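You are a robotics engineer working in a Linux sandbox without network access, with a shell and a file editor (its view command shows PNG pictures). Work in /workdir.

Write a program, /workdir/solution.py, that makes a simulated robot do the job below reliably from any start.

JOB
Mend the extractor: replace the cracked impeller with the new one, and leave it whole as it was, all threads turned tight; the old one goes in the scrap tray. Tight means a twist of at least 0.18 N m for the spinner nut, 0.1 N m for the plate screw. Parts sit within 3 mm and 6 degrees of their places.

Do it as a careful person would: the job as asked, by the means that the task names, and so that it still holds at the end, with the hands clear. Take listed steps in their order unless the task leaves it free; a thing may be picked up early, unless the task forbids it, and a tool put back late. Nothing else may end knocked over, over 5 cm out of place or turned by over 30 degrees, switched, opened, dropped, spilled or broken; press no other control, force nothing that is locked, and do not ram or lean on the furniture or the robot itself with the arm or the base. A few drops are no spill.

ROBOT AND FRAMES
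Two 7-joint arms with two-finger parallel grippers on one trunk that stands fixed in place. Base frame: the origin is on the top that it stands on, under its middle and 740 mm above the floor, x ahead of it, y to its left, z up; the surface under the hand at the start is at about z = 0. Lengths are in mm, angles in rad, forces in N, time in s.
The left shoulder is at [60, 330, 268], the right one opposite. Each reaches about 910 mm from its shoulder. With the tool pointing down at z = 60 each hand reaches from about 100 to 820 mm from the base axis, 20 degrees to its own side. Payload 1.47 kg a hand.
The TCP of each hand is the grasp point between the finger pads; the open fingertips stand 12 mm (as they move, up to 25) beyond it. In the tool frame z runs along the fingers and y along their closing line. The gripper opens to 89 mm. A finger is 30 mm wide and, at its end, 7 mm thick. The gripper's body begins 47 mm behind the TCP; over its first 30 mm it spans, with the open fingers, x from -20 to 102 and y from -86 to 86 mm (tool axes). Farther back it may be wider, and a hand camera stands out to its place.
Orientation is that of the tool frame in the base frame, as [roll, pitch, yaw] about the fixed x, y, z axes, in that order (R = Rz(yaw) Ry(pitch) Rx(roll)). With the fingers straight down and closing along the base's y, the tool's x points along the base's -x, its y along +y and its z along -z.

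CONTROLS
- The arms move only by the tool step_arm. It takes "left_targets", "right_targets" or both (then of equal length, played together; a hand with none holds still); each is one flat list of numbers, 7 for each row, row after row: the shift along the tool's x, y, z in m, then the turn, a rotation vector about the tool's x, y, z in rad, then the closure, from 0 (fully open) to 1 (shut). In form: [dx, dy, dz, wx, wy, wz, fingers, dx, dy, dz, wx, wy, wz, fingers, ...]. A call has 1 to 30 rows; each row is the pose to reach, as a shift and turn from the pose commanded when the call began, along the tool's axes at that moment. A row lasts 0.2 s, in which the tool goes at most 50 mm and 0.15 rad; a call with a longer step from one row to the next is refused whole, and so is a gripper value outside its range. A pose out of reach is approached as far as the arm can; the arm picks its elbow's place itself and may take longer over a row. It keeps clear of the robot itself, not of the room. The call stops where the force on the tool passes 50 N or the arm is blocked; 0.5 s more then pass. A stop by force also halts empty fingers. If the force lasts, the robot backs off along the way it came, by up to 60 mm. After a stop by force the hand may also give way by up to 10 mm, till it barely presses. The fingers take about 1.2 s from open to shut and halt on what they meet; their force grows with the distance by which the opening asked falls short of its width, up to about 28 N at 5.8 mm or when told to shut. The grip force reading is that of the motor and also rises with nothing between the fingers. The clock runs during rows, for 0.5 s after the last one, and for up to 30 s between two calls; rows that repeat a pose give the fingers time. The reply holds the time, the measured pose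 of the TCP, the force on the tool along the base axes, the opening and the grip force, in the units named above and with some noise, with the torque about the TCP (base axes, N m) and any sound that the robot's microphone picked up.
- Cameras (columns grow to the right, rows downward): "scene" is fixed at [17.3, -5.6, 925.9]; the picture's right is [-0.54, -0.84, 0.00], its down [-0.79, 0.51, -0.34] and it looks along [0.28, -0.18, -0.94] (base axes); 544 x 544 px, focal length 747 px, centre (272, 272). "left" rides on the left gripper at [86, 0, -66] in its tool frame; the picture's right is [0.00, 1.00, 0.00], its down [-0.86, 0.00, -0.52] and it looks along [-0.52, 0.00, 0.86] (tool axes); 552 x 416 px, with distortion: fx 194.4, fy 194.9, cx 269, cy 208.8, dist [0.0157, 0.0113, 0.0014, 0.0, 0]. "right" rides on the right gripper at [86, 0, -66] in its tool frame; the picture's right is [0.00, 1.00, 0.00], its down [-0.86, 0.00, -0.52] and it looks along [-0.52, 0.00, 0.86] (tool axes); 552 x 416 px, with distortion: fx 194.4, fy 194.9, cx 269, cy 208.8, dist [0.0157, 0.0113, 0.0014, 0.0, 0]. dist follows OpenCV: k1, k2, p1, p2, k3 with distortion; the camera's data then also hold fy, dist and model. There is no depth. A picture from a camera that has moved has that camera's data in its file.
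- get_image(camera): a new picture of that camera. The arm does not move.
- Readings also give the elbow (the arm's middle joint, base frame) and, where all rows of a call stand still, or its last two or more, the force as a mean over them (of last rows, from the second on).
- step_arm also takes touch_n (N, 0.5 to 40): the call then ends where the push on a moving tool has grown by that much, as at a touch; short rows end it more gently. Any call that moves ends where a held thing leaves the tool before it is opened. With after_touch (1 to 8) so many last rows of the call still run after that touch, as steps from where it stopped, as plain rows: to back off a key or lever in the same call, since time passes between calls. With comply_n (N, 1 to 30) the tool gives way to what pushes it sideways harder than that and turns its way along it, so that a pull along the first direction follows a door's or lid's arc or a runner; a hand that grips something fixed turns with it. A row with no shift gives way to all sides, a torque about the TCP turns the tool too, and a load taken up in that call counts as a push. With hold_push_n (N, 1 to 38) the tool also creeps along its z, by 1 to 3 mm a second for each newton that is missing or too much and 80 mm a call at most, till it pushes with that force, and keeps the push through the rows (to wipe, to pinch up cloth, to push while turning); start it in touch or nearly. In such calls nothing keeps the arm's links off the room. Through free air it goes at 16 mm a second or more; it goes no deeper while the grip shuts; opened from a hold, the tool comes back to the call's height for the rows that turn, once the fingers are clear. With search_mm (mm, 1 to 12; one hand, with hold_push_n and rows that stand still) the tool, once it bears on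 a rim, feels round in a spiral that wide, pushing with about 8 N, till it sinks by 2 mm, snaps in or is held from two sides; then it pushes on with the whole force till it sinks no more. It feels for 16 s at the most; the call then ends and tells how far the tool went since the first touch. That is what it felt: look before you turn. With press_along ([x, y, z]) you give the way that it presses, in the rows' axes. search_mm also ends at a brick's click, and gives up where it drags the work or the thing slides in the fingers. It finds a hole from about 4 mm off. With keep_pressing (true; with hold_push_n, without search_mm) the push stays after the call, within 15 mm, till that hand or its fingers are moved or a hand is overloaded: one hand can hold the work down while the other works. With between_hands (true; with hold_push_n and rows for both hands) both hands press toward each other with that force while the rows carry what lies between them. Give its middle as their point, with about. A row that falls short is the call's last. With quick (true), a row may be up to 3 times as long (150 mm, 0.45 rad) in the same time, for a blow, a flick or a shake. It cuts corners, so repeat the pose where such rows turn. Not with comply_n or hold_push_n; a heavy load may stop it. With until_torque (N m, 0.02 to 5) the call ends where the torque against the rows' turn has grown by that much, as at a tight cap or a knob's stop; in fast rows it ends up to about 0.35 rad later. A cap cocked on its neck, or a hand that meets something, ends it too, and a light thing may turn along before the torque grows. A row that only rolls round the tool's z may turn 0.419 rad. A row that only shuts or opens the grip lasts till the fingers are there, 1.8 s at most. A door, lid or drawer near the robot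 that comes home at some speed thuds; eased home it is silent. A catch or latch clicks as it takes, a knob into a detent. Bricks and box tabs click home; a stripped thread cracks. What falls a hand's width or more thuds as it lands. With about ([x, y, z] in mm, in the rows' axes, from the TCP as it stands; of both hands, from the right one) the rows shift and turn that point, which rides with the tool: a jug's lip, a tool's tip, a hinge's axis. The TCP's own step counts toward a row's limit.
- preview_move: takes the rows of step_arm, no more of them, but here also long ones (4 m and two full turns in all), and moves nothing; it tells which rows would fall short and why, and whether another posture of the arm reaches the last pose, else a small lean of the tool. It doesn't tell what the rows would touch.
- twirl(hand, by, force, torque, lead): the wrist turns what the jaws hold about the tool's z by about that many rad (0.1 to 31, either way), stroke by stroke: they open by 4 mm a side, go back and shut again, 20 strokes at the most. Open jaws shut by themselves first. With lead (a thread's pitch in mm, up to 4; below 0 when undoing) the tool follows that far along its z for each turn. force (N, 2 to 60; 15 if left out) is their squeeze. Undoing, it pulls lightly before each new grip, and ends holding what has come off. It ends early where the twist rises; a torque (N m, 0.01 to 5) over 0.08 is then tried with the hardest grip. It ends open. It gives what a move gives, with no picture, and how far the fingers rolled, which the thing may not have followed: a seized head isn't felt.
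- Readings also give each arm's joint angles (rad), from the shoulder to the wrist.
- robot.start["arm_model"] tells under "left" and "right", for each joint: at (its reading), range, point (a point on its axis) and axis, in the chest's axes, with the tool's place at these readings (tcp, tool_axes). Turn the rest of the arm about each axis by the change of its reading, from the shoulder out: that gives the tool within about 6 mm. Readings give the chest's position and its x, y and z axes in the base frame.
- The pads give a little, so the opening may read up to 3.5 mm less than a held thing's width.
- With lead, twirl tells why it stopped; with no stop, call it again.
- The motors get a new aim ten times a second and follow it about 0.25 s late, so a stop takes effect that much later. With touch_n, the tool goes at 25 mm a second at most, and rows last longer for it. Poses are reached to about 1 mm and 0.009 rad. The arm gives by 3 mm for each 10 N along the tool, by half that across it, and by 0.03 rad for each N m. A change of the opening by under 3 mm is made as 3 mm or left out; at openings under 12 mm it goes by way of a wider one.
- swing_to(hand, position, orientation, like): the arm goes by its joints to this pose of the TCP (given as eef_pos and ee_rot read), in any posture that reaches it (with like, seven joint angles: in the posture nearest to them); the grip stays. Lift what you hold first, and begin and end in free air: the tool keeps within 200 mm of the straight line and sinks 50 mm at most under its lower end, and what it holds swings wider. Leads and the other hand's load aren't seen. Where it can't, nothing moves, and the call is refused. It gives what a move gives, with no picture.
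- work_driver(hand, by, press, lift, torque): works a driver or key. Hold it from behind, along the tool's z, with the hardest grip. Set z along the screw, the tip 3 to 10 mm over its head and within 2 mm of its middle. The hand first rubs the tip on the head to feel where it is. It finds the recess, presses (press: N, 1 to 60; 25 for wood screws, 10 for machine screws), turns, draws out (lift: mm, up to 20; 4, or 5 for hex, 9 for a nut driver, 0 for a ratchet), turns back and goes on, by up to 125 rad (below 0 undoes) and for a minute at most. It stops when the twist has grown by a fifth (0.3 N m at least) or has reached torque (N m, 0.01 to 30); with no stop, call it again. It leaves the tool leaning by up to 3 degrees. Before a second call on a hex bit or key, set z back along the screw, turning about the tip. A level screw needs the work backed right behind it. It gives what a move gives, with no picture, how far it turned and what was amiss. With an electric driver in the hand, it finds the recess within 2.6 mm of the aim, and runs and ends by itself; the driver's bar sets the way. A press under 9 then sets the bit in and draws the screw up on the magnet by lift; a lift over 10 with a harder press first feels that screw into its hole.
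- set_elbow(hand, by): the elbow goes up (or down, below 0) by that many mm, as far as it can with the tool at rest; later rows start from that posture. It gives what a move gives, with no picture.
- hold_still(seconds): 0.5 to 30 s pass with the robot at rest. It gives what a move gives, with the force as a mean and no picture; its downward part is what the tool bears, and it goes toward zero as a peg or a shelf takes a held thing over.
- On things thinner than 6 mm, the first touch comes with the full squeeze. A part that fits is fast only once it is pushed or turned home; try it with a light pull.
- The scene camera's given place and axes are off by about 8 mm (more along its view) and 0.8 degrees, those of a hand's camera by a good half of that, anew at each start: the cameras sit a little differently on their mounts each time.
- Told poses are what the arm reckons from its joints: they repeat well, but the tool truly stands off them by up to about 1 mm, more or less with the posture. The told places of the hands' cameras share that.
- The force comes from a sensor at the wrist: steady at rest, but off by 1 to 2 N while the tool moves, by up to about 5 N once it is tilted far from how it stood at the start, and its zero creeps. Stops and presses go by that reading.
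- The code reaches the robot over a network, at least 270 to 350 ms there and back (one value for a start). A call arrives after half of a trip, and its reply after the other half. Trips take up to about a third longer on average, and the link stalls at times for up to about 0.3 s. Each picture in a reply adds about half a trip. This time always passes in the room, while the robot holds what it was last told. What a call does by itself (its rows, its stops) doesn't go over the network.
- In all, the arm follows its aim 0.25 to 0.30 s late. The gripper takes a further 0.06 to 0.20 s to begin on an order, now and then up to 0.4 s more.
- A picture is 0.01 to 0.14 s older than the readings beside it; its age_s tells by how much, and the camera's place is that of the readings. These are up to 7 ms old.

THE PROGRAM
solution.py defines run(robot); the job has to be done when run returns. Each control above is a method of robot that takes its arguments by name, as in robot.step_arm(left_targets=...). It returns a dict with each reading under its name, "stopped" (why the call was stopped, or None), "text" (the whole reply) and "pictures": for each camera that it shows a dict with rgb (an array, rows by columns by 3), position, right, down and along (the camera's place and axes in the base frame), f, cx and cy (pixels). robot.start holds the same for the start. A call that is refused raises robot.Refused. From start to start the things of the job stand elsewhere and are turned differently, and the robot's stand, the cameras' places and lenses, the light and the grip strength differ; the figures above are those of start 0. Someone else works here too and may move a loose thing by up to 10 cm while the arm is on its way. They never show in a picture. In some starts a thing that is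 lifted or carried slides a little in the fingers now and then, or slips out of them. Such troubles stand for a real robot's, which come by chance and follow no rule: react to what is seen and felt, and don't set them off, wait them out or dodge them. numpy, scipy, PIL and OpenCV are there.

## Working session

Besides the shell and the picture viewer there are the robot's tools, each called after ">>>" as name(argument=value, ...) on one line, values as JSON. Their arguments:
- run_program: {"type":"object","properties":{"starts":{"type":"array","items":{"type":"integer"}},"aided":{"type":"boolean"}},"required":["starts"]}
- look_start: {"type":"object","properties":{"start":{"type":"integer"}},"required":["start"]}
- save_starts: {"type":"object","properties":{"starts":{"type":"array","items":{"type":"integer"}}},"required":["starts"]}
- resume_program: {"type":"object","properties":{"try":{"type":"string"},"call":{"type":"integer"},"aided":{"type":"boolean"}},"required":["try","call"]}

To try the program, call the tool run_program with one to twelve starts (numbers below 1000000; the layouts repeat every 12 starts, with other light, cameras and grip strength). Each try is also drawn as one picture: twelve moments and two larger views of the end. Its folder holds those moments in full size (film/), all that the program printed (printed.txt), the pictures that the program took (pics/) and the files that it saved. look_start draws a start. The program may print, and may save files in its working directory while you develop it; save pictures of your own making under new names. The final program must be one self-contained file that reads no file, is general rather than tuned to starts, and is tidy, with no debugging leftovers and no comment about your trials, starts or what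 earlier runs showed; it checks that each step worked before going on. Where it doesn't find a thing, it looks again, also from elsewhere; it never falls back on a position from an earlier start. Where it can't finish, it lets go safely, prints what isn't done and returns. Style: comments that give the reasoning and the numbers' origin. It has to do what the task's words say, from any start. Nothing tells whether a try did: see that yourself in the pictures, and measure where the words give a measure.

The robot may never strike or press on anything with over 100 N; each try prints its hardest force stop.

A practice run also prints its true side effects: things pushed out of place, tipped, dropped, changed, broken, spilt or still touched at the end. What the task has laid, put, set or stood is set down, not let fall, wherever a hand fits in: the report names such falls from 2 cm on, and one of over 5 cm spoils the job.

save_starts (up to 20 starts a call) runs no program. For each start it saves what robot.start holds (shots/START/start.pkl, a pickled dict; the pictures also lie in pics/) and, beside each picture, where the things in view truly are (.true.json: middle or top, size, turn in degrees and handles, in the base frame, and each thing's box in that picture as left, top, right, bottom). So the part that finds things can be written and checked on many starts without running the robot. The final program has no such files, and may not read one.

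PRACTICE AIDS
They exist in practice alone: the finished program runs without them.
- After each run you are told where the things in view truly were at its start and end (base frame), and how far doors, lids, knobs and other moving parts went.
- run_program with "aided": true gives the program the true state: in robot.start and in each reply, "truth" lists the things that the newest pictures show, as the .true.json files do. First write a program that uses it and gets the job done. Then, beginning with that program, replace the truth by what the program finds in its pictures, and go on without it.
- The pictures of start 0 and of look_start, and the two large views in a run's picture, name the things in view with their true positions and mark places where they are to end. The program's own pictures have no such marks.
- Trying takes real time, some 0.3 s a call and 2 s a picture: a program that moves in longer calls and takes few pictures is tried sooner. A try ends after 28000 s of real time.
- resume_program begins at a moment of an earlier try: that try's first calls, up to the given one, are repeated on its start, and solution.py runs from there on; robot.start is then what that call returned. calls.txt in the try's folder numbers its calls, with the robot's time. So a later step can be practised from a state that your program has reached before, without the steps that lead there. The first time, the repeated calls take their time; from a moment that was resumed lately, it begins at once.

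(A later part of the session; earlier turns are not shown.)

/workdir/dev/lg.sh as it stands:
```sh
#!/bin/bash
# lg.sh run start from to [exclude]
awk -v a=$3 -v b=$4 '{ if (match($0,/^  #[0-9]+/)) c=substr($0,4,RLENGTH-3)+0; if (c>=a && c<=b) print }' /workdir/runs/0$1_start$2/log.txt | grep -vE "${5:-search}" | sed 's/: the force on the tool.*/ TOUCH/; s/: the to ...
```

```bash
cd /workdir; bash dev/lg.sh 50 180 190 252 "search|unreach|driver x1.*moved [0-9.]* *$" | cut -c1-130 | head -90; ls runs/050_start180 runs/050_start180/pics | head -30; head -c 1500 runs/050_start180/calls.txt
```

```text
#190 t386 r leave_recess n5 (209.0 -230.1 229.1 y170.1 l-0.2,0.1) F[ 0.5 0. -0.6] Mz-0.03 w31.3 
#191 t390 r turn_screw n13 (207.6 -228.8 229.1 y-100.0 l-0.1,-0.3) F[ 0.8 0. -0.3] Mz-0.03 w31.3 
#192 t392 r lower n3 t3 (207.6 -228.6 224.0 y-100.0 l-0.1,-0.2) F[ 0.2 -0.4 0.6] Mz-0.02 w31.3 row 3 TOUCH
#193 t393 r enter_recess n2 h7 (207.8 -228.4 224.0 y-99.9 l-0.1,-0.2) F[-0.4 -0.6 5. ] Mz-0.02 w31.3 
#194 t397 r turn_screw n13 h7,u0.5 (209.9 -230.0 224.1 y170.0 l0.1,0.1) F[-0.4 -1.8 7.1] Mz-0.02 w31.3 
#195 t399 r leave_recess n5 (208.4 -229.9 228.5 y170.0 l0.1,-0.2) F[ 0.5 0.3 -0.8] Mz-0.03 w31.3 
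#196 t402 r turn_screw n13 (208.0 -228.3 229.1 y-99.9 l0.1,-0.2) F[ 0. 0.1 -0.3] Mz-0.02 w31.3 
#197 t404 r lower n3 t3 (207.8 -228.6 223.2 y-99.8 l0.1,-0.1) F[-0.1 -0.4 0.6] Mz-0.02 w31.3 row 3 TOUCH
#198 t405 r enter_recess n2 h7 (208.0 -228.1 223.2 y-99.7 l0.2,-0.0) F[-1.3 -0.9 7.3] Mz-0.02 w31.3 
#199 t409 r turn_screw n13 h7,u0.5 (208.9 -230.2 220.1 y170.5 l0.4,0.0) F[-1.7 -1.2 6. ] Mz-0.03 w31.3 
#200 t411 r leave_recess n6 (208.7 -230.1 228.8 y170.0 l-0.2,-0.4) F[ 0.1 -0.2 -0.6] Mz-0.03 w31.3 
#201 t413 r turn_screw n7 (208.8 -230.2 243.1 y170.0 l-0.2,-0.4) F[ 0. -0.2 -0.6] Mz-0.03 w31.3 
#204 t423 r travel n36 (207.2 -228.7 243.5 y-99.9 l-0.1,-0.2) F[-0.1 -0.1 -0.7] Mz-0.02 w31.3 
fit[27] housing x1 (220.1 -170.1 0.0 y258.1 l0.0,0.0) share 1.00 moved 0.2 
fit[27] housing x1 (220.1 -170.1 0.0 y258.1 l0.0,0.0) share 1.00 moved 0.2 
#207 t426 r gauge_driver n1 (188.7 -229.3 229.0 y-100.3 l0.2,-0.2) F[ 0.3 0.2 -0.6] Mz-0.02 w31.3 
#208 t428 r lower n6 t3 (189.1 -228.9 213.3 y-100.3 l0.2,-0.2) F[-0.1 -0.2 0.7] Mz-0.03 w31.3 row 6 TOUCH
#209 t430 r gauge_driver n4 h5 (189.3 -228.7 213.3 y-100.3 l0.2,-0.1) F[-0.5 -0.7 5. ] Mz-0.03 w31.3 
#211 t432 r gauge_driver n3 (188.7 -229.4 227.5 y-100.4 l0.2,-0.3) F[ 0.4 0.2 -0.5] Mz-0.03 w31.3 
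fit[29] screw x1 (207.8 -229.6 58.9 y0.0 l0.0,0.0) share 0.75 moved 0.6 
#212 t433 r align n4 (207.3 -230.8 226.5 y-100.3 l0.2,-0.2) F[-0.6 0. -0.5] Mz-0.02 w31.3 
#213 t435 r align n3 (207.3 -230.7 225.6 y-99.8 l0.2,-0.2) F[ 0.2 -0.6 -0.4] Mz-0.03 w31.3 
#214 t436 r lower n4 t3 (207.5 -230.8 220.0 y-99.9 l-0.0,0.1) F[ 0.1 -0.2 1. ] Mz-0.02 w31.3 row 4 TOUCH
#215 t438 r enter_recess n2 h7 (207.5 -229.9 220.2 y-99.8 l-0.1,0.2) F[-1.1 -2.5 7.1] Mz-0.02 w31.3 
#216 t444 r wiggle n26 h4 (207.6 -230.0 220.2 y-100.1 l-0.0,-0.5) F[0.2 0.5 3.3] Mz-0.07 w31.3 
#217 t446 r turn_screw n13 h7,u0.5 (210.0 -227.9 220.0 y-27.3 l0.0,-1.0) F[-0.2 1.4 0.9] Mz-0.02 w31.6 row 4 TORQ
#218 t448 r leave_recess n4 (208.5 -231.1 226.3 y-27.4 l0.3,0.3) F[ 0.1 0.3 -0.7] Mz-0.03 w31.6 
#219 t450 r turn_screw n5 (208.7 -230.7 235.8 y-27.4 l0.3,0.3) F[ 0.6 -0.2 -0.5] Mz-0.03 w31.6 
#221 t454 r travel n12 (207.1 -231.8 234.9 y-100.1 l0.0,0.2) F[ 0.4 -0.5 -0.5] Mz-0.03 w31.6 
fit[30] housing x1 (220.1 -170.1 0.0 y258.1 l0.0,0.0) share 0.00 moved 0.0 
fit[30] housing x1 (150.2 -202.3 0.0 y251.3 l0.0,0.0) share 1.00 moved 0.3 
While undoing the plate screws: there is no room to turn the driver.
#223 t455 l free_hands n1 (308.7 331.4 470.2 y-25.9 l0.2,0.1) F[0.4 0. 0.4] Mz0.01 w61.9 
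#224 t457 r free_hands n1 (207.1 -231.7 234.7 y-100.1 l0.1,0.8) F[ 0.4 0.1 -0.3] Mz-0.03 w31.6 
#225 t459 r free_hands n8 (206.9 -232.0 257.8 y-100.1 l0.0,0.5) F[-0.1 -0.7 -0.6] Mz-0.03 w31.6 
#227 t464 r travel n20 (92.1 -510.5 258.4 y-120.1 l-0.2,-0.2) F[ 0.7 -0.1 -0.6] Mz-0.02 w31.6 
fit[31] stand x1 (52.9 -523.6 0.0 y-120.5 l0.0,0.0) share 1.00 moved 0.6 
fit[31] stand x1 (53.0 -523.6 0.0 y-120.5 l0.0,0.0) share 1.00 moved 0.6 
#230 t467 r gauge_driver n1 (101.2 -515.6 258.6 y-120.1 l0.2,0.8) F[ 0.1 0.5 -0.5] Mz-0.03 w31.6 
#231 t469 r lower n7 t3 (100.3 -516.1 242.4 y-120.1 l0.2,0.8) F[-0.1 -0.3 1. ] Mz-0.03 w31.6 row 7 TOUCH
#232 t471 r gauge_driver n4 h5 (100.2 -516.3 242.4 y-120.1 l0.2,0.7) F[-0.2 0.3 4.7] Mz-0.03 w31.6 
#234 t473 r gauge_driver n3 (100.8 -515.6 256.3 y-120.1 l0.2,0.8) F[ 0. 0. -0.8] Mz-0.02 w31.6 
fit[33] bore x1 (93.3 -509.5 84.8 y-120.7 l0.0,0.0) share 1.00 moved 0.4 
#235 t475 r align n3 (92.1 -509.1 246.2 y-120.1 l0.7,1.1) F[ 0.2 -0.5 -0.4] Mz-0.04 w31.6 
#236 t477 r lower n6 t3 (91.8 -509.0 223.4 y-120.1 l0.7,1.1) F[0.1 0. 0.1] Mz-0.02 w31.6 
#237 t480 r lower n15 t10 (91.5 -510.4 169.4 y-120.1 l0.6,0.8) F[0.7 1.3 7.9] Mz-0.02 w31.6 
#238 t483 r grip n1 (91.6 -510.4 169.4 y-120.1 l0.6,0.8) F[ 0.8 -0.1 0.5] Mz-0.03 w54.7 
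#239 t484 r release n5 (91.8 -509.0 231.5 y-119.6 l0.6,0.9) F[ 0.2 -0.2 0.4] Mz-0.02 w54.7 
#241 t490 r travel n21 (309.5 -329.1 469.0 y25.7 l-0.1,0.3) F[ 0.2 -0.2 0.4] Mz-0.04 w54.7 
While undoing the plate screws: no hand can reach the driver.
#242 t491 l free_hands n1 (308.2 332.3 470.2 y-25.9 l0.2,0.1) F[0.3 0. 0.2] Mz0.00 w61.9 
#243 t492 r free_hands n1 (308.7 -328.2 467.7 y25.7 l-0.1,0.3) F[ 0.5 -0.4 0.5] Mz-0.02 w54.7 
While undoing the plate screws: no hand can reach the driver.
#244 t494 l free_hands n1 (308.2 332.3 470.2 y-25.9 l0.2,0.1) F[0.4 0.1 0.2] Mz0.00 w61.9 
#245 t495 r free_hands n1 (308.1 -327.4 466.9 y25.7 l-0.1,0.2) F[ 0.5 -0.6 0.3] Mz-0.03 w54.7 
While undoing the plate screws: no hand can reach the driver.
#246 t496 l free_hands n1 (308.2 332.3 470.2 y-25.9 l0.2,0.1) F[0.4 0.1 0.3] Mz0.00 w61.9 
#247 t497 r free_hands n1 (307.9 -327.1 466.0 y25.7 l-0.1,0.3) F[ 0.7 -0.4 0.7] Mz-0.02 w54.7 
While undoing the plate screws: no hand can reach the driver.
#248 t498 l free_hands n1 (308.2 332.3 470.2 y-25.9 l0.2,0.1) F[0.5 0.2 0.2] Mz0.01 w61.9 
#249 t500 r free_hands n1 (307.9 -327.1 466.1 y25.7 l-0.1,0.2) F[ 0.7 -0.5 0.6] Mz-0.02 w54.7 
While undoing the plate screws: no hand can reach the driver.
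#250 t501 l free_hands n1 (308.2 332.3 470.2 y-25.9 l0.2,0.1) F[0.3 0.1 0.2] Mz0.00 w61.9 
#251 t502 r free_hands n1 (307.9 -327.1 466.1 y25.7 l-0.1,0.2) F[ 0.6 -0.5 0.6] Mz-0.02 w54.7 
== FAILED undoing the plate screws
runs/050_start180:
calls.txt
film
film.png
log.txt
pics
printed.txt
shots.pkl
snaps.pkl
solution.py

runs/050_start180/pics:
000_left.json
000_left.png
000_right.json
000_right.png
000_scene.json
000_scene.png
006_left.json
006_left.png
009_left.json
009_left.png
013_right.json
013_right.png
016_right.json
016_right.png
022_right.json
022_right.png
027_right.json
027_right.png
1 1.4 s step_arm
2 2.4 s step_arm
3 2.8 s preview_move
4 8.8 s step_arm
5 9.2 s get_image
6 9.7 s preview_move
7 12.2 s step_arm
8 12.6 s get_image
9 13.1 s preview_move
10 18.8 s step_arm
11 19.1 s get_image
12 19.6 s preview_move
13 22.1 s step_arm
14 22.5 s get_image
15 26.8 s preview_move
16 28.6 s step_arm
17 29.0 s preview_move
18 31.5 s step_arm
19 31.8 s get_image
20 33.5 s preview_move
21 37.2 s step_arm
22 37.6 s get_image
23 39.3 s preview_move
24 42.4 s step_arm
25 42.7 s get_image
26 43.2 s preview_move
27 46.3 s step_arm
28 46.6 s get_image
29 47.2 s preview_move
30 50.1 s step_arm
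31 50.4 s get_image
32 52.8 s preview_move
33 56.3 s step_arm
34 56.7 s preview_move
35 60.8 s step_arm
36 61.1 s get_image
37 63.0 s preview_move
38 66.8 s step_arm
39 67.2 s get_image
40 68.8 s preview_move
41 71.7 s step_arm
42 72.1 s get_image
43 72.6 s preview_move
44 75.7 s step_arm
45 76.0 s get_image
46 76.6 s preview_move
47 80.2 s step_arm
48 80.6 s get_image
49 88.2 s preview_move
50 91.8 s step_arm
51 92.2 s get_image
52 94.2 s step_arm
53 97.9 s step_arm
54 100.1 s step_arm
55 100.5 s preview_move
56 103.6 s step_arm
57 107.6 s step_arm
58 109.3 s step_arm
59 110.5 s step_arm
60 111.8 s step_arm
61 113.1 s step_arm
62 115.8 s step_arm
63 116.1 s preview_move
64 119.2 s step_arm
65 122.1 s step_arm
66 123.2 s step_arm
67 123.6 s preview_move
68 127.7 s step_arm
69 128.0 s get_image
70 129.8 s step_arm
71 133.6 s step_arm
72 135.1 s step_arm
73 137.1 s step_arm
74 137.6 s p
```

```bash
cd /workdir; grep -E '^== |^While|easel' runs/050_start181/log.txt | cut -c1-300; awk '/== STEP 2/{p=1} p' runs/050_start181/log.txt | cut -c1-250 | head -70; echo; awk '/== STEP 2/{p=1} p' runs/048_start157/log.txt | cut -c1-200 | head -12; grep easel runs/048_start157/log.txt | cut -c1-300
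```

```text
== STEP 0 finding the things at call 0 cpu 0
   easel [395.   -75.     0.     0.24   0.     0.  ] sides (np.float64(-760.0), np.float64(480.0), np.float64(645.0)) fan (165.6 -149.4 0.0 y330.6 l0.0,0.0) mounts [array([-1.54,  2.76, -1.63, -0.51,  0.52,  0.1 ]), array([-2.52,  2.81,  8.19,  0.18, -0.58, -0.09])]
== STEP 1 taking off the grille at call 48 cpu 18
== STEP 2 undoing the plate screws at call 74 cpu 22
While undoing the plate screws: no hand can reach the driver.
While undoing the plate screws: no hand can reach the driver.
While undoing the plate screws: no hand can reach the driver.
While undoing the plate screws: no hand can reach the driver.
While undoing the plate screws: no hand can reach the driver.
While undoing the plate screws: no hand can reach the driver.
== FAILED undoing the plate screws
== STEP 2 undoing the plate screws at call 74 cpu 22
While undoing the plate screws: no hand can reach the driver.
  #75 t152 l free_hands n1  (310.3 330.4 467.1 y-25.8 l0.0,0.3) F[-0.1  0.5  0. ] Mz0.00 w0.0 J-35/5/108  
  #76 t153 r free_hands n1  (299.4 240.5 109.7 y38.9 l-0.4,-0.2) F[-0.4  0.   0.1] Mz0.00 w62.1 J47/51/85  
  #77 t156 r free_hands n7  (298.8 240.8 175.9 y38.9 l-0.3,-0.2) F[-0.2 -0.1  0. ] Mz0.01 w62.1 J44/55/80  
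  #79 t161 r travel n19  (309.3 -330.9 468.8 y25.6 l-0.0,0.0) F[-0.3  0.1 -0.2] Mz0.01 w62.1 J59/149/103  
    unreachable right 2 (133.4 -467.7 185.8 y-85.5 l0.7,-8.6) right hand would fall short: row 7, 8, 9, 10 (row 7: the arm would meet the robot's body; short by 6.0 mm and 0.035 rad; another posture of the arm re
    unreachable right 3 (133.4 -467.7 185.8 y-85.5 l0.7,-8.6) right hand would fall short: row 12, 13, 14 (row 12: the arm would meet the robot's body; short by 27.0 mm and 0.227 rad; another posture of the arm r
    unreachable right 3 (133.4 -467.7 185.8 y-85.5 l0.7,-8.6) right hand would fall short: row 11, 12, 13, 14 (row 11: the arm would meet the robot's body; short by 38.0 mm and 0.0 rad; another posture of the arm
    unreachable right 4 (133.4 -467.7 185.8 y-85.5 l0.7,-8.6) right hand would fall short: row 12, 13, 14, 15 (row 12: the arm would meet the robot's body; short by 38.0 mm and 0.0 rad; another posture of the arm
    unreachable right 4 (133.4 -467.7 185.8 y-85.5 l0.7,-8.6) right hand would fall short: row 12, 13, 14, 15 (row 12: the arm would meet the robot's body; short by 24.0 mm and 0.209 rad; another posture of the a
    unreachable right 4 (133.4 -467.7 185.8 y-85.5 l0.7,-8.6) right hand would fall short: row 11, 12, 13, 14, 15 (row 11: the arm would meet the robot's body; short by 26.0 mm and 0.227 rad; another posture of t
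    unreachable right 4 (133.4 -467.7 185.8 y-85.5 l0.7,-8.6) right hand would fall short: row 11, 12, 13, 14, 15 (row 11: the arm would meet the robot's body; short by 15.0 mm and 0.0 rad; another posture of the
    unreachable right 4 (133.4 -467.7 185.8 y-85.5 l0.7,-8.6) right hand would fall short: row 11, 12, 13, 14, 15 (row 11: the arm would meet the robot's body; short by 9.0 mm and 0.0 rad; another posture of the 
    unreachable right 2 (133.4 -467.7 185.8 y4.5 l8.6,0.7) right hand would fall short: row 7, 8, 9, 10 (row 7: the arm would meet the robot's body; short by 20.0 mm and 0.017 rad; another posture of the arm r
    unreachable right 3 (133.4 -467.7 185.8 y4.5 l8.6,0.7) right hand would fall short: row 12, 13, 14 (row 12: the arm would meet the robot's body; short by 37.0 mm and 0.07 rad; another posture of the arm re
    unreachable right 3 (133.4 -467.7 185.8 y4.5 l8.6,0.7) right hand would fall short: row 10, 11, 12, 13, 14 (row 10: the arm would meet the robot's body; short by 11.0 mm and 0.0 rad; another posture of the
    unreachable right 4 (133.4 -467.7 185.8 y4.5 l8.6,0.7) right hand would fall short: row 11, 12, 13, 14, 15 (row 11: the arm would meet the robot's body; short by 11.0 mm and 0.0 rad; another posture of the
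    unreachable right 4 (133.4 -467.7 185.8 y4.5 l8.6,0.7) right hand would fall short: row 12, 13, 14, 15 (row 12: the arm would meet the robot's body; short by 37.0 mm and 0.07 rad; another posture of the ar
    unreachable right 4 (133.4 -467.7 185.8 y4.5 l8.6,0.7) right hand would fall short: row 10, 11, 12, 13, 14, 15 (row 10: the arm would meet the robot's body; short by 11.0 mm and 0.017 rad; another posture 
    unreachable right 4 (133.4 -467.7 185.8 y4.5 l8.6,0.7) right hand would fall short: row 11, 12, 13, 14, 15 (row 11: the arm would meet the robot's body; short by 23.0 mm and 0.0 rad; another posture of the
    unreachable right 4 (133.4 -467.7 185.8 y4.5 l8.6,0.7) right hand would fall short: row 11, 12, 13, 14, 15 (row 11: the arm would meet the robot's body; short by 17.0 mm and 0.0 rad; another posture of the
    unreachable right 2 (133.4 -467.7 187.6 y-85.5 l1.3,-17.1) right hand would fall short: row 7, 8, 9, 10 (row 7: the arm would meet the robot's body; short by 7.0 mm and 0.052 rad; another posture of the arm re
    unreachable right 3 (133.4 -467.7 187.6 y-85.5 l1.3,-17.1) right hand would fall short: row 12, 13, 14 (row 12: the arm would meet the robot's body; short by 23.0 mm and 0.192 rad; another posture of the arm r
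    unreachable right 3 (133.4 -467.7 187.6 y-85.5 l1.3,-17.1) right hand would fall short: row 11, 12, 13, 14 (row 11: the arm would meet the robot's body; short by 35.0 mm and 0.0 rad; another posture of the arm
    unreachable right 4 (133.4 -467.7 187.6 y-85.5 l1.3,-17.1) right hand would fall short: row 12, 13, 14, 15 (row 12: the arm would meet the robot's body; short by 35.0 mm and 0.0 rad; another posture of the arm
    unreachable right 4 (133.4 -467.7 187.6 y-85.5 l1.3,-17.1) right hand would fall short: row 12, 13, 14, 15 (row 12: the arm would meet the robot's body; short by 24.0 mm and 0.209 rad; another posture of the a
    unreachable right 4 (133.4 -467.7 187.6 y-85.5 l1.3,-17.1) right hand would fall short: row 11, 12, 13, 14, 15 (row 11: the arm would meet the robot's body; short by 29.0 mm and 0.262 rad; another posture of t
    unreachable right 4 (133.4 -467.7 187.6 y-85.5 l1.3,-17.1) right hand would fall short: row 11, 12, 13, 14, 15 (row 11: the arm would meet the robot's body; short by 13.0 mm and 0.0 rad; another posture of the
    unreachable right 4 (133.4 -467.7 187.6 y-85.5 l1.3,-17.1) right hand would fall short: row 11, 12, 13, 14, 15 (row 11: the arm would meet the robot's body; short by 8.0 mm and 0.0 rad; another posture of the 
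    unreachable right 2 (133.4 -467.7 187.6 y4.5 l17.1,1.3) right hand would fall short: row 7, 8, 10 (row 7: the arm would meet the robot's body; short by 27.0 mm and 0.035 rad; another posture of the arm reac
    unreachable right 3 (133.4 -467.7 187.6 y4.5 l17.1,1.3) right hand would fall short: row 12, 14 (row 12: the arm would meet the robot's body; short by 36.0 mm and 0.07 rad; another posture of the arm reache
    unreachable right 3 (133.4 -467.7 187.6 y4.5 l17.1,1.3) right hand would fall short: row 10, 11, 12, 13, 14 (row 10: the arm would meet the robot's body; short by 24.0 mm and 0.0 rad; another posture of the
    unreachable right 4 (133.4 -467.7 187.6 y4.5 l17.1,1.3) right hand would fall short: row 11, 12, 13, 14, 15 (row 11: the arm would meet the robot's body; short by 24.0 mm and 0.0 rad; another posture of the
    unreachable right 4 (133.4 -467.7 187.6 y4.5 l17.1,1.3) right hand would fall short: row 11, 12, 13, 15 (row 11: the arm would meet the robot's body; short by 12.0 mm and 0.035 rad; another posture of the a
    unreachable right 4 (133.4 -467.7 187.6 y4.5 l17.1,1.3) right hand would fall short: row 10, 11, 12, 13, 14, 15 (row 10: the arm would meet the robot's body; short by 12.0 mm and 0.035 rad; another posture 
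    unreachable right 4 (133.4 -467.7 187.6 y4.5 l17.1,1.3) right hand would fall short: row 11, 12, 13, 14, 15 (row 11: the arm would meet the robot's body; short by 19.0 mm and 0.0 rad; another posture of the
    unreachable right 4 (133.4 -467.7 187.6 y4.5 l17.1,1.3) right hand would fall short: row 11, 12, 13, 14, 15 (row 11: the arm would meet the robot's body; short by 32.0 mm and 0.0 rad; another posture of the
    unreachable right 2 (133.4 -467.7 189.4 y-85.5 l2.0,-25.7) right hand would fall short: row 7, 8, 9 (row 7: the arm would meet the robot's body; short by 18.0 mm and 0.122 rad; another posture of the arm reach
    unreachable right 3 (133.4 -467.7 189.4 y-85.5 l2.0,-25.7) right hand would fall short: row 12 (row 12: the arm would meet the robot's body; short by 23.0 mm and 0.209 rad; another posture of the arm reaches t
    unreachable right 3 (133.4 -467.7 189.4 y-85.5 l2.0,-25.7) right hand would fall short: row 11, 12, 13, 14 (row 11: the arm would meet the robot's body; short by 31.0 mm and 0.0 rad; another posture of the arm
    unreachable right 4 (133.4 -467.7 189.4 y-85.5 l2.0,-25.7) right hand would fall short: row 12, 13, 14, 15 (row 12: the arm would meet the robot's body; short by 31.0 mm and 0.0 rad; another posture of the arm
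    unreachable right 4 (133.4 -467.7 189.4 y-85.5 l2.0,-25.7) right hand would fall short: row 12, 13 (row 12: the arm would meet the robot's body; short by 30.0 mm and 0.262 rad; another posture of the arm reach
    unreachable right 4 (133.4 -467.7 189.4 y-85.5 l2.0,-25.7) right hand would fall short: row 11, 12, 13, 14, 15 (row 11: the arm would meet the robot's body; short by 30.0 mm and 0.279 rad; another posture of t
    unreachable right 4 (133.4 -467.7 189.4 y-85.5 l2.0,-25.7) right hand would fall short: row 12, 13, 14, 15 (row 12: the arm would meet the robot's body; short by 28.0 mm and 0.0 rad; another posture of the arm
    unreachable right 4 (133.4 -467.7 189.4 y-85.5 l2.0,-25.7) right hand would fall short: row 12, 13, 14, 15 (row 12: the arm would meet the robot's body; short by 20.0 mm and 0.0 rad; another posture of the arm
    unreachable right 2 (133.4 -467.7 189.4 y4.5 l25.7,2.0) right hand would fall short: row 7, 8, 9 (row 7: the arm would meet the robot's body; short by 29.0 mm and 0.052 rad; another posture of the arm reach
    unreachable right 3 (133.4 -467.7 189.4 y4.5 l25.7,2.0) right hand would fall short: row 11, 12 (row 11: the arm would meet the robot's body; short by 11.0 mm and 0.035 rad; another posture of the arm reach
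    unreachable right 3 (133.4 -467.7 189.4 y4.5 l25.7,2.0) right hand would fall short: row 10, 11, 12, 13, 14 (row 10: the arm would meet the robot's body; short by 10.0 mm and 0.0 rad; another posture of the
    unreachable right 4 (133.4 -467.7 189.4 y4.5 l25.7,2.0) right hand would fall short: row 11, 12, 13, 14, 15 (row 11: the arm would meet the robot's body; short by 10.0 mm and 0.0 rad; another posture of the
    unreachable right 4 (133.4 -467.7 189.4 y4.5 l25.7,2.0) right hand would fall short: row 11, 12, 13 (row 11: the arm would meet the robot's body; short by 9.0 mm and 0.017 rad; another posture of the arm re
    unreachable right 4 (133.4 -467.7 189.4 y4.5 l25.7,2.0) right hand would fall short: row 10, 11, 12, 13, 14, 15 (row 10: the arm would meet the robot's body; short by 12.0 mm and 0.035 rad; another posture 
    unreachable right 4 (133.4 -467.7 189.4 y4.5 l25.7,2.0) right hand would fall short: row 11, 12, 13, 14, 15 (row 11: the arm would meet the robot's body; short by 19.0 mm and 0.0 rad; another posture of the
    unreachable right 4 (133.4 -467.7 189.4 y4.5 l25.7,2.0) right hand would fall short: row 11, 12, 13, 14, 15 (row 11: the arm would meet the robot's body; short by 21.0 mm and 0.0 rad; another posture of the
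While undoing the plate screws: no hand can reach the driver.
  #128 t178 l free_hands n1  (310.2 330.3 466.1 y-25.8 l0.0,0.3) F[-0.1  0.5  0.3] Mz-0.01 w0.0 J-36/5/108  
  #129 t179 r free_hands n1  (309.4 -330.7 468.8 y25.6 l-0.0,0.0) F[-0.3  0.1 -0.2] Mz0.01 w62.1 J59/149/103  
    unreachable right 2 (133.4 -467.7 185.8 y-85.5 l0.7,-8.6) right hand would fall short: row 7, 8, 9, 10 (row 7: the arm would meet the robot's body; short by 6.0 mm and 0.035 rad; another posture of the arm re
    unreachable right 3 (133.4 -467.7 185.8 y-85.5 l0.7,-8.6) right hand would fall short: row 12, 13, 14 (row 12: the arm would meet the robot's body; short by 27.0 mm and 0.227 rad; another posture of the arm r
    unreachable right 3 (133.4 -467.7 185.8 y-85.5 l0.7,-8.6) right hand would fall short: row 11, 12, 13, 14 (row 11: the arm would meet the robot's body; short by 38.0 mm and 0.0 rad; another posture of the arm
    unreachable right 4 (133.4 -467.7 185.8 y-85.5 l0.7,-8.6) right hand would fall short: row 12, 13, 14, 15 (row 12: the arm would meet the robot's body; short by 38.0 mm and 0.0 rad; another posture of the arm
    unreachable right 4 (133.4 -467.7 185.8 y-85.5 l0.7,-8.6) right hand would fall short: row 12, 13, 14, 15 (row 12: the arm would meet the robot's body; short by 24.0 mm and 0.209 rad; another posture of the a
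    unreachable right 4 (133.4 -467.7 185.8 y-85.5 l0.7,-8.6) right hand would fall short: row 11, 12, 13, 14, 15 (row 11: the arm would meet the robot's body; short by 26.0 mm and 0.227 rad; another posture of t
    unreachable right 4 (133.4 -467.7 185.8 y-85.5 l0.7,-8.6) right hand would fall short: row 11, 12, 13, 14, 15 (row 11: the arm would meet the robot's body; short by 15.0 mm and 0.0 rad; another posture of the
    unreachable right 4 (133.4 -467.7 185.8 y-85.5 l0.7,-8.6) right hand would fall short: row 11, 12, 13, 14, 15 (row 11: the arm would meet the robot's body; short by 9.0 mm and 0.0 rad; another posture of the 
    unreachable right 2 (133.4 -467.7 185.8 y4.5 l8.6,0.7) right hand would fall short: row 7, 8, 9, 10 (row 7: the arm would meet the robot's body; short by 20.0 mm and 0.017 rad; another posture of the arm r
    unreachable right 3 (133.4 -467.7 185.8 y4.5 l8.6,0.7) right hand would fall short: row 12, 13, 14 (row 12: the arm would meet the robot's body; short by 37.0 mm and 0.07 rad; another posture of the arm re
    unreachable right 3 (133.4 -467.7 185.8 y4.5 l8.6,0.7) right hand would fall short: row 10, 11, 12, 13, 14 (row 10: the arm would meet the robot's body; short by 11.0 mm and 0.0 rad; another posture of the
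    unreachable right 4 (133.4 -467.7 185.8 y4.5 l8.6,0.7) right hand would fall short: row 11, 12, 13, 14, 15 (row 11: the arm would meet the robot's body; short by 11.0 mm and 0.0 rad; another posture of the
    unreachable right 4 (133.4 -467.7 185.8 y4.5 l8.6,0.7) right hand would fall short: row 12, 13, 14, 15 (row 12: the arm would meet the robot's body; short by 37.0 mm and 0.07 rad; another posture of the ar

== STEP 2 undoing the plate screws at call 98 cpu 27
  #100 t199 r travel n28  (133.9 -467.0 251.5 y-84.9 l0.9,-8.6) F[ 0.5  0.  -0.6] Mz0.02 w55.4 J-62/-10/155  
    search stand (112.8 -502.3 0.0 y92.8 l0.0,0.0) 0.61
    fit[20] stand x1 (111.6 -501.4 0.0 y-84.7 l0.0,0.0) share 0.85 moved 2.1 
    fit[20] stand x1 (111.6 -501.4 0.0 y-84.7 l0.0,0.0) share 0.85 moved 1.5 
  #102 t201 r align n3  (135.8 -465.9 251.7 y-84.8 l0.9,-8.6) F[ 0.6  0.  -0.7] Mz0.02 w55.4 J-62/-10/155  
  #103 t204 r fetch n14 t5 (136.4 -466.1 185.3 y-84.9 l0.9,-8.6) F[ 0.2 -0.1 -0.6] Mz0.02 w55.4 J-63/-12/166  
  #104 t206 r grip n1  (136.5 -466.2 185.6 y-84.9 l0.9,-8.6) F[ 0.2  0.  -0.5] Mz0.01 w31.6 J-63/-12/166  
  #105 t209 r lift n10 t7 (136.5 -465.4 209.5 y-84.8 l0.9,-8.4) F[ 0.4  0.2 -1.5] Mz0.02 w31.6 J-64/-11/162  
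  #106 t211 r lift n6  (136.4 -465.8 274.4 y-84.8 l0.9,-8.4) F[ 0.3  0.  -1.1] Mz0.01 w31.6 J-61/-9/151  
    fit[21] driver x1 (136.0 -465.4 98.8 y-84.8 l0.1,0.1) share 0.90 moved 2.0 
    fit[21] driver x1 (135.9 -465.1 99.1 y-84.8 l0.1,-0.1) share 0.90 moved 1.9 
   easel [395.   -75.     0.     0.24   0.     0.  ] sides (np.float64(-760.0), np.float64(480.0), np.float64(640.0)) fan (166.5 -148.7 0.0 y330.6 l0.0,0.0) mounts [array([-0.52, -2.32,  9.22,  0.4 ,  0.2 ,  0.19]), array([-1.63, -0.66,  0.6 ,  0.3 , -0.15,  0.09])]
```

```bash
cd /workdir; bash dev/lg.sh 50 184 72 102 "search|unreach" | cut -c1-170
```

```text
#73 t143 r park n2 (300.5 159.4 92.6 y92.5 l0.0,0.0) F[-0.2 0.9 -0.8] Mz0.02 w42.0 
#74 t147 r lower n14 t3 (299.9 160.1 43.1 y92.5 l0.1,0.0) F[0.2 1. 0.1] Mz0.04 w42.0 row 14 TOUCH
#75 t149 r grip n1 (300.0 160.2 43.1 y92.5 l0.0,0.0) F[0.3 0.6 0. ] Mz0.01 w62.0 
#76 t151 r release n5 (299.5 160.4 108.9 y92.5 l0.0,0.0) F[-0.2 0.2 -0.2] Mz0.02 w62.0 
== STEP 2 undoing the plate screws at call 76 cpu 19
#78 t156 r travel n18 (310.8 -330.2 470.5 y25.8 l-0.1,0.0) F[-0.1 0.9 -0.3] Mz0.01 w62.0 
#80 t159 l travel n10 (293.8 346.7 250.2 y31.3 l-0.1,-0.1) F[ 0. -0.1 -0.4] Mz0.01 w55.2 
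fit[16] stand x1 (299.6 389.2 0.0 y121.8 l0.0,0.0) share 0.81 moved 0.6 
fit[16] stand x1 (299.6 389.2 0.0 y121.8 l0.0,0.0) share 0.81 moved 0.6 
#82 t162 l align n3 (293.8 346.6 250.3 y31.8 l-0.0,-0.1) F[ 0. -0.1 -0.2] Mz0.00 w55.2 
#83 t165 l fetch n14 t5 (293.8 346.6 184.3 y31.8 l0.1,-0.2) F[-0.5 -0.3 -0.2] Mz0.02 w55.2 
#84 t167 l grip n1 (294.0 346.5 184.6 y31.8 l-0.0,-0.1) F[-0.1 0. -0.1] Mz0.01 w29.6 
#85 t170 l lift n10 t7 (293.8 346.2 208.6 y31.7 l-0.0,-0.1) F[ 0.1 0.2 -1.3] Mz0.00 w30.0 
#86 t172 l lift n6 (293.4 346.6 271.6 y31.7 l0.0,-0.2) F[ 0.2 -0.2 -1. ] Mz0.00 w30.0 
fit[17] driver x1 (293.4 347.3 99.6 y31.7 l0.0,-0.2) share 0.00 moved 0.0 
fit[17] driver x1 (293.4 347.3 99.6 y31.7 l0.0,-0.2) share 0.00 moved 0.0 
fit[17] driver x1 (288.3 344.2 99.6 y31.7 l0.0,-0.2) share 0.00 moved 0.0 
fit[17] driver x1 (288.3 344.2 99.6 y31.7 l0.0,-0.2) share 0.00 moved 0.0 
fit[17] driver x1 (300.8 352.5 97.6 y31.8 l0.0,-0.2) share 0.74 moved 3.7 
fit[17] driver x1 (298.4 351.2 98.0 y31.8 l1.3,0.5) share 0.74 moved 1.7 
#89 t180 l travel n30 (301.5 -14.6 253.0 y-190.9 l-0.1,0.1) F[-0.1 0. -0.9] Mz0.00 w30.0 
fit[18] housing x1 (256.2 -61.6 0.0 y51.4 l0.0,0.0) share 1.00 moved 1.5 
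fit[18] housing x1 (256.2 -61.6 0.0 y51.4 l0.0,0.0) share 1.00 moved 1.5 
fit[19] driver x1 (292.8 -13.7 78.9 y-190.8 l-0.1,0.1) share 0.00 moved 0.0 
fit[19] driver x1 (292.8 -13.7 78.9 y-190.8 l-0.1,0.1) share 0.00 moved 0.0 
fit[19] driver x1 (298.7 -14.9 78.9 y-190.8 l-0.1,0.1) share 0.00 moved 0.0 
fit[19] driver x1 (298.7 -14.9 78.9 y-190.8 l-0.1,0.1) share 0.00 moved 0.0 
fit[19] driver x1 (286.9 -12.6 78.9 y-190.8 l-0.1,0.1) share 0.00 moved 0.0 
fit[19] driver x1 (286.9 -12.6 78.9 y-190.8 l-0.1,0.1) share 0.00 moved 0.0 
fit[19] driver x1 (292.8 -13.7 78.9 y-190.8 l-0.1,0.1) share 0.00 moved 0.0 
fit[19] driver x1 (292.8 -13.7 78.9 y-190.8 l-0.1,0.1) share 0.00 moved 0.0 
fit[19] driver x1 (292.8 -13.7 84.9 y-190.8 l-0.1,0.1) share 0.00 moved 0.0 
fit[19] driver x1 (292.8 -13.7 84.9 y-190.8 l-0.1,0.1) share 0.00 moved 0.0 
fit[19] driver x1 (292.8 -13.8 72.9 y-190.8 l-0.1,0.1) share 0.00 moved 0.0 
fit[19] driver x1 (292.8 -13.8 72.9 y-190.8 l-0.1,0.1) share 0.00 moved 0.0 
fit[19] driver x1 (292.8 -13.8 66.9 y-190.8 l-0.1,0.1) share 0.00 moved 0.0 
fit[19] driver x1 (292.8 -13.8 66.9 y-190.8 l-0.1,0.1) share 0.00 moved 0.0 
fit[19] driver x1 (292.8 -13.8 60.9 y-190.8 l-0.1,0.1) share 0.00 moved 0.0 
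fit[19] driver x1 (292.8 -13.8 60.9 y-190.8 l-0.1,0.1) share 0.00 moved 0.0 
fit[19] driver x1 (298.7 -14.9 78.9 y-190.8 l-0.1,0.1) share 0.00 moved 0.0 
fit[19] driver x1 (298.7 -14.9 78.9 y-190.8 l-0.1,0.1) share 0.00 moved 0.0 
fit[19] driver x1 (298.7 -14.9 84.9 y-190.8 l-0.1,0.1) share 0.00 moved 0.0 
fit[19] driver x1 (298.7 -14.9 84.9 y-190.8 l-0.1,0.1) share 0.00 moved 0.0 
fit[19] driver x1 (298.7 -14.9 72.9 y-190.8 l-0.1,0.1) share 0.00 moved 0.0 
fit[19] driver x1 (298.7 -14.9 72.9 y-190.8 l-0.1,0.1) share 0.00 moved 0.0 
fit[19] driver x1 (298.7 -14.9 66.9 y-190.8 l-0.1,0.1) share 0.00 moved 0.0 
fit[19] driver x1 (298.7 -14.9 66.9 y-190.8 l-0.1,0.1) share 0.00 moved 0.0 
fit[19] driver x1 (298.7 -14.9 60.9 y-190.8 l-0.1,0.1) share 0.00 moved 0.0 
fit[19] driver x1 (298.7 -14.9 60.9 y-190.8 l-0.1,0.1) share 0.00 moved 0.0 
fit[19] driver x1 (286.9 -12.6 78.9 y-190.8 l-0.1,0.1) share 0.00 moved 0.0 
fit[19] driver x1 (286.9 -12.6 78.9 y-190.8 l-0.1,0.1) share 0.00 moved 0.0 
fit[19] driver x1 (286.9 -12.6 84.9 y-190.8 l-0.1,0.1) share 0.00 moved 0.0 
fit[19] driver x1 (286.9 -12.6 84.9 y-190.8 l-0.1,0.1) share 0.00 moved 0.0 
fit[19] driver x1 (286.9 -12.6 72.9 y-190.8 l-0.1,0.1) share 0.00 moved 0.0 
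fit[19] driver x1 (286.9 -12.6 72.9 y-190.8 l-0.1,0.1) share 0.00 moved 0.0 
fit[19] driver x1 (286.9 -12.6 66.9 y-190.8 l-0.1,0.1) share 0.00 moved 0.0 
fit[19] driver x1 (286.9 -12.6 66.9 y-190.8 l-0.1,0.1) share 0.00 moved 0.0 
fit[19] driver x1 (286.9 -12.6 60.9 y-190.8 l-0.1,0.1) share 0.00 moved 0.0 
fit[19] driver x1 (286.9 -12.6 60.9 y-190.8 l-0.1,0.1) share 0.00 moved 0.0 
While undoing the plate screws: the driver is not in the hand as it should be.
#92 t184 l free_hands n1 (301.6 -14.1 253.8 y-190.8 l-0.1,0.1) F[ 0.1 0. -0.8] Mz0.00 w30.0 
#93 t185 r free_hands n1 (312.0 -330.2 470.2 y25.8 l-0.0,0.1) F[-0.2 0.8 -0.1] Mz0.02 w62.0 
#94 t187 l free_hands n7 (301.4 -14.2 274.4 y-190.8 l-0.1,0.2) F[ 0.2 0.3 -1.3] Mz0.01 w30.0 
#96 t193 l travel n30 (288.6 291.0 274.2 y-0.1 l-0.2,0.2) F[ 0.1 -0.1 -0.1] Mz0.00 w0.0 row 25 : the held thing left the tool; the commanded heard: thud
While freeing the hands: left hand: stopped in row 25 : the held thing left the tool; the commanded pose is now the measured one.
#97 t194 l free_hands n1 (288.6 291.1 274.2 y-0.1 l-0.2,0.2) F[-0.1 -0.2 -0.3] Mz0.01 w0.0 
#98 t196 r free_hands n1 (312.9 -330.5 469.8 y25.8 l-0.0,0.1) F[ 0.1 0.8 -0.4] Mz0.02 w62.0 
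#99 t198 l grip n1 (288.6 291.0 274.1 y-0.1 l-0.2,0.2) F[ 0. -0.1 -0.1] Mz0.00 w54.8 
#100 t201 l free_hands n9 (288.5 291.2 360.6 y-0.1 l-0.2,0.2) F[-0.2 -0.1 -0.4] Mz0.01 w54.8 
While freeing the hands: the driver has fallen over.
#101 t202 l free_hands n1 (288.5 291.2 360.3 y-0.1 l-0.2,0.2) F[-0.1 0.1 -0.3] Mz0.01 w54.8 
#102 t203 r free_hands n1 (312.9 -330.5 469.9 y25.8 l-0.1,0.0) F[ 0.2 0.5 -0.4] Mz0.02 w62.0 
While freeing the hands: the driver has fallen over.
== FAILED undoing the plate screws
```

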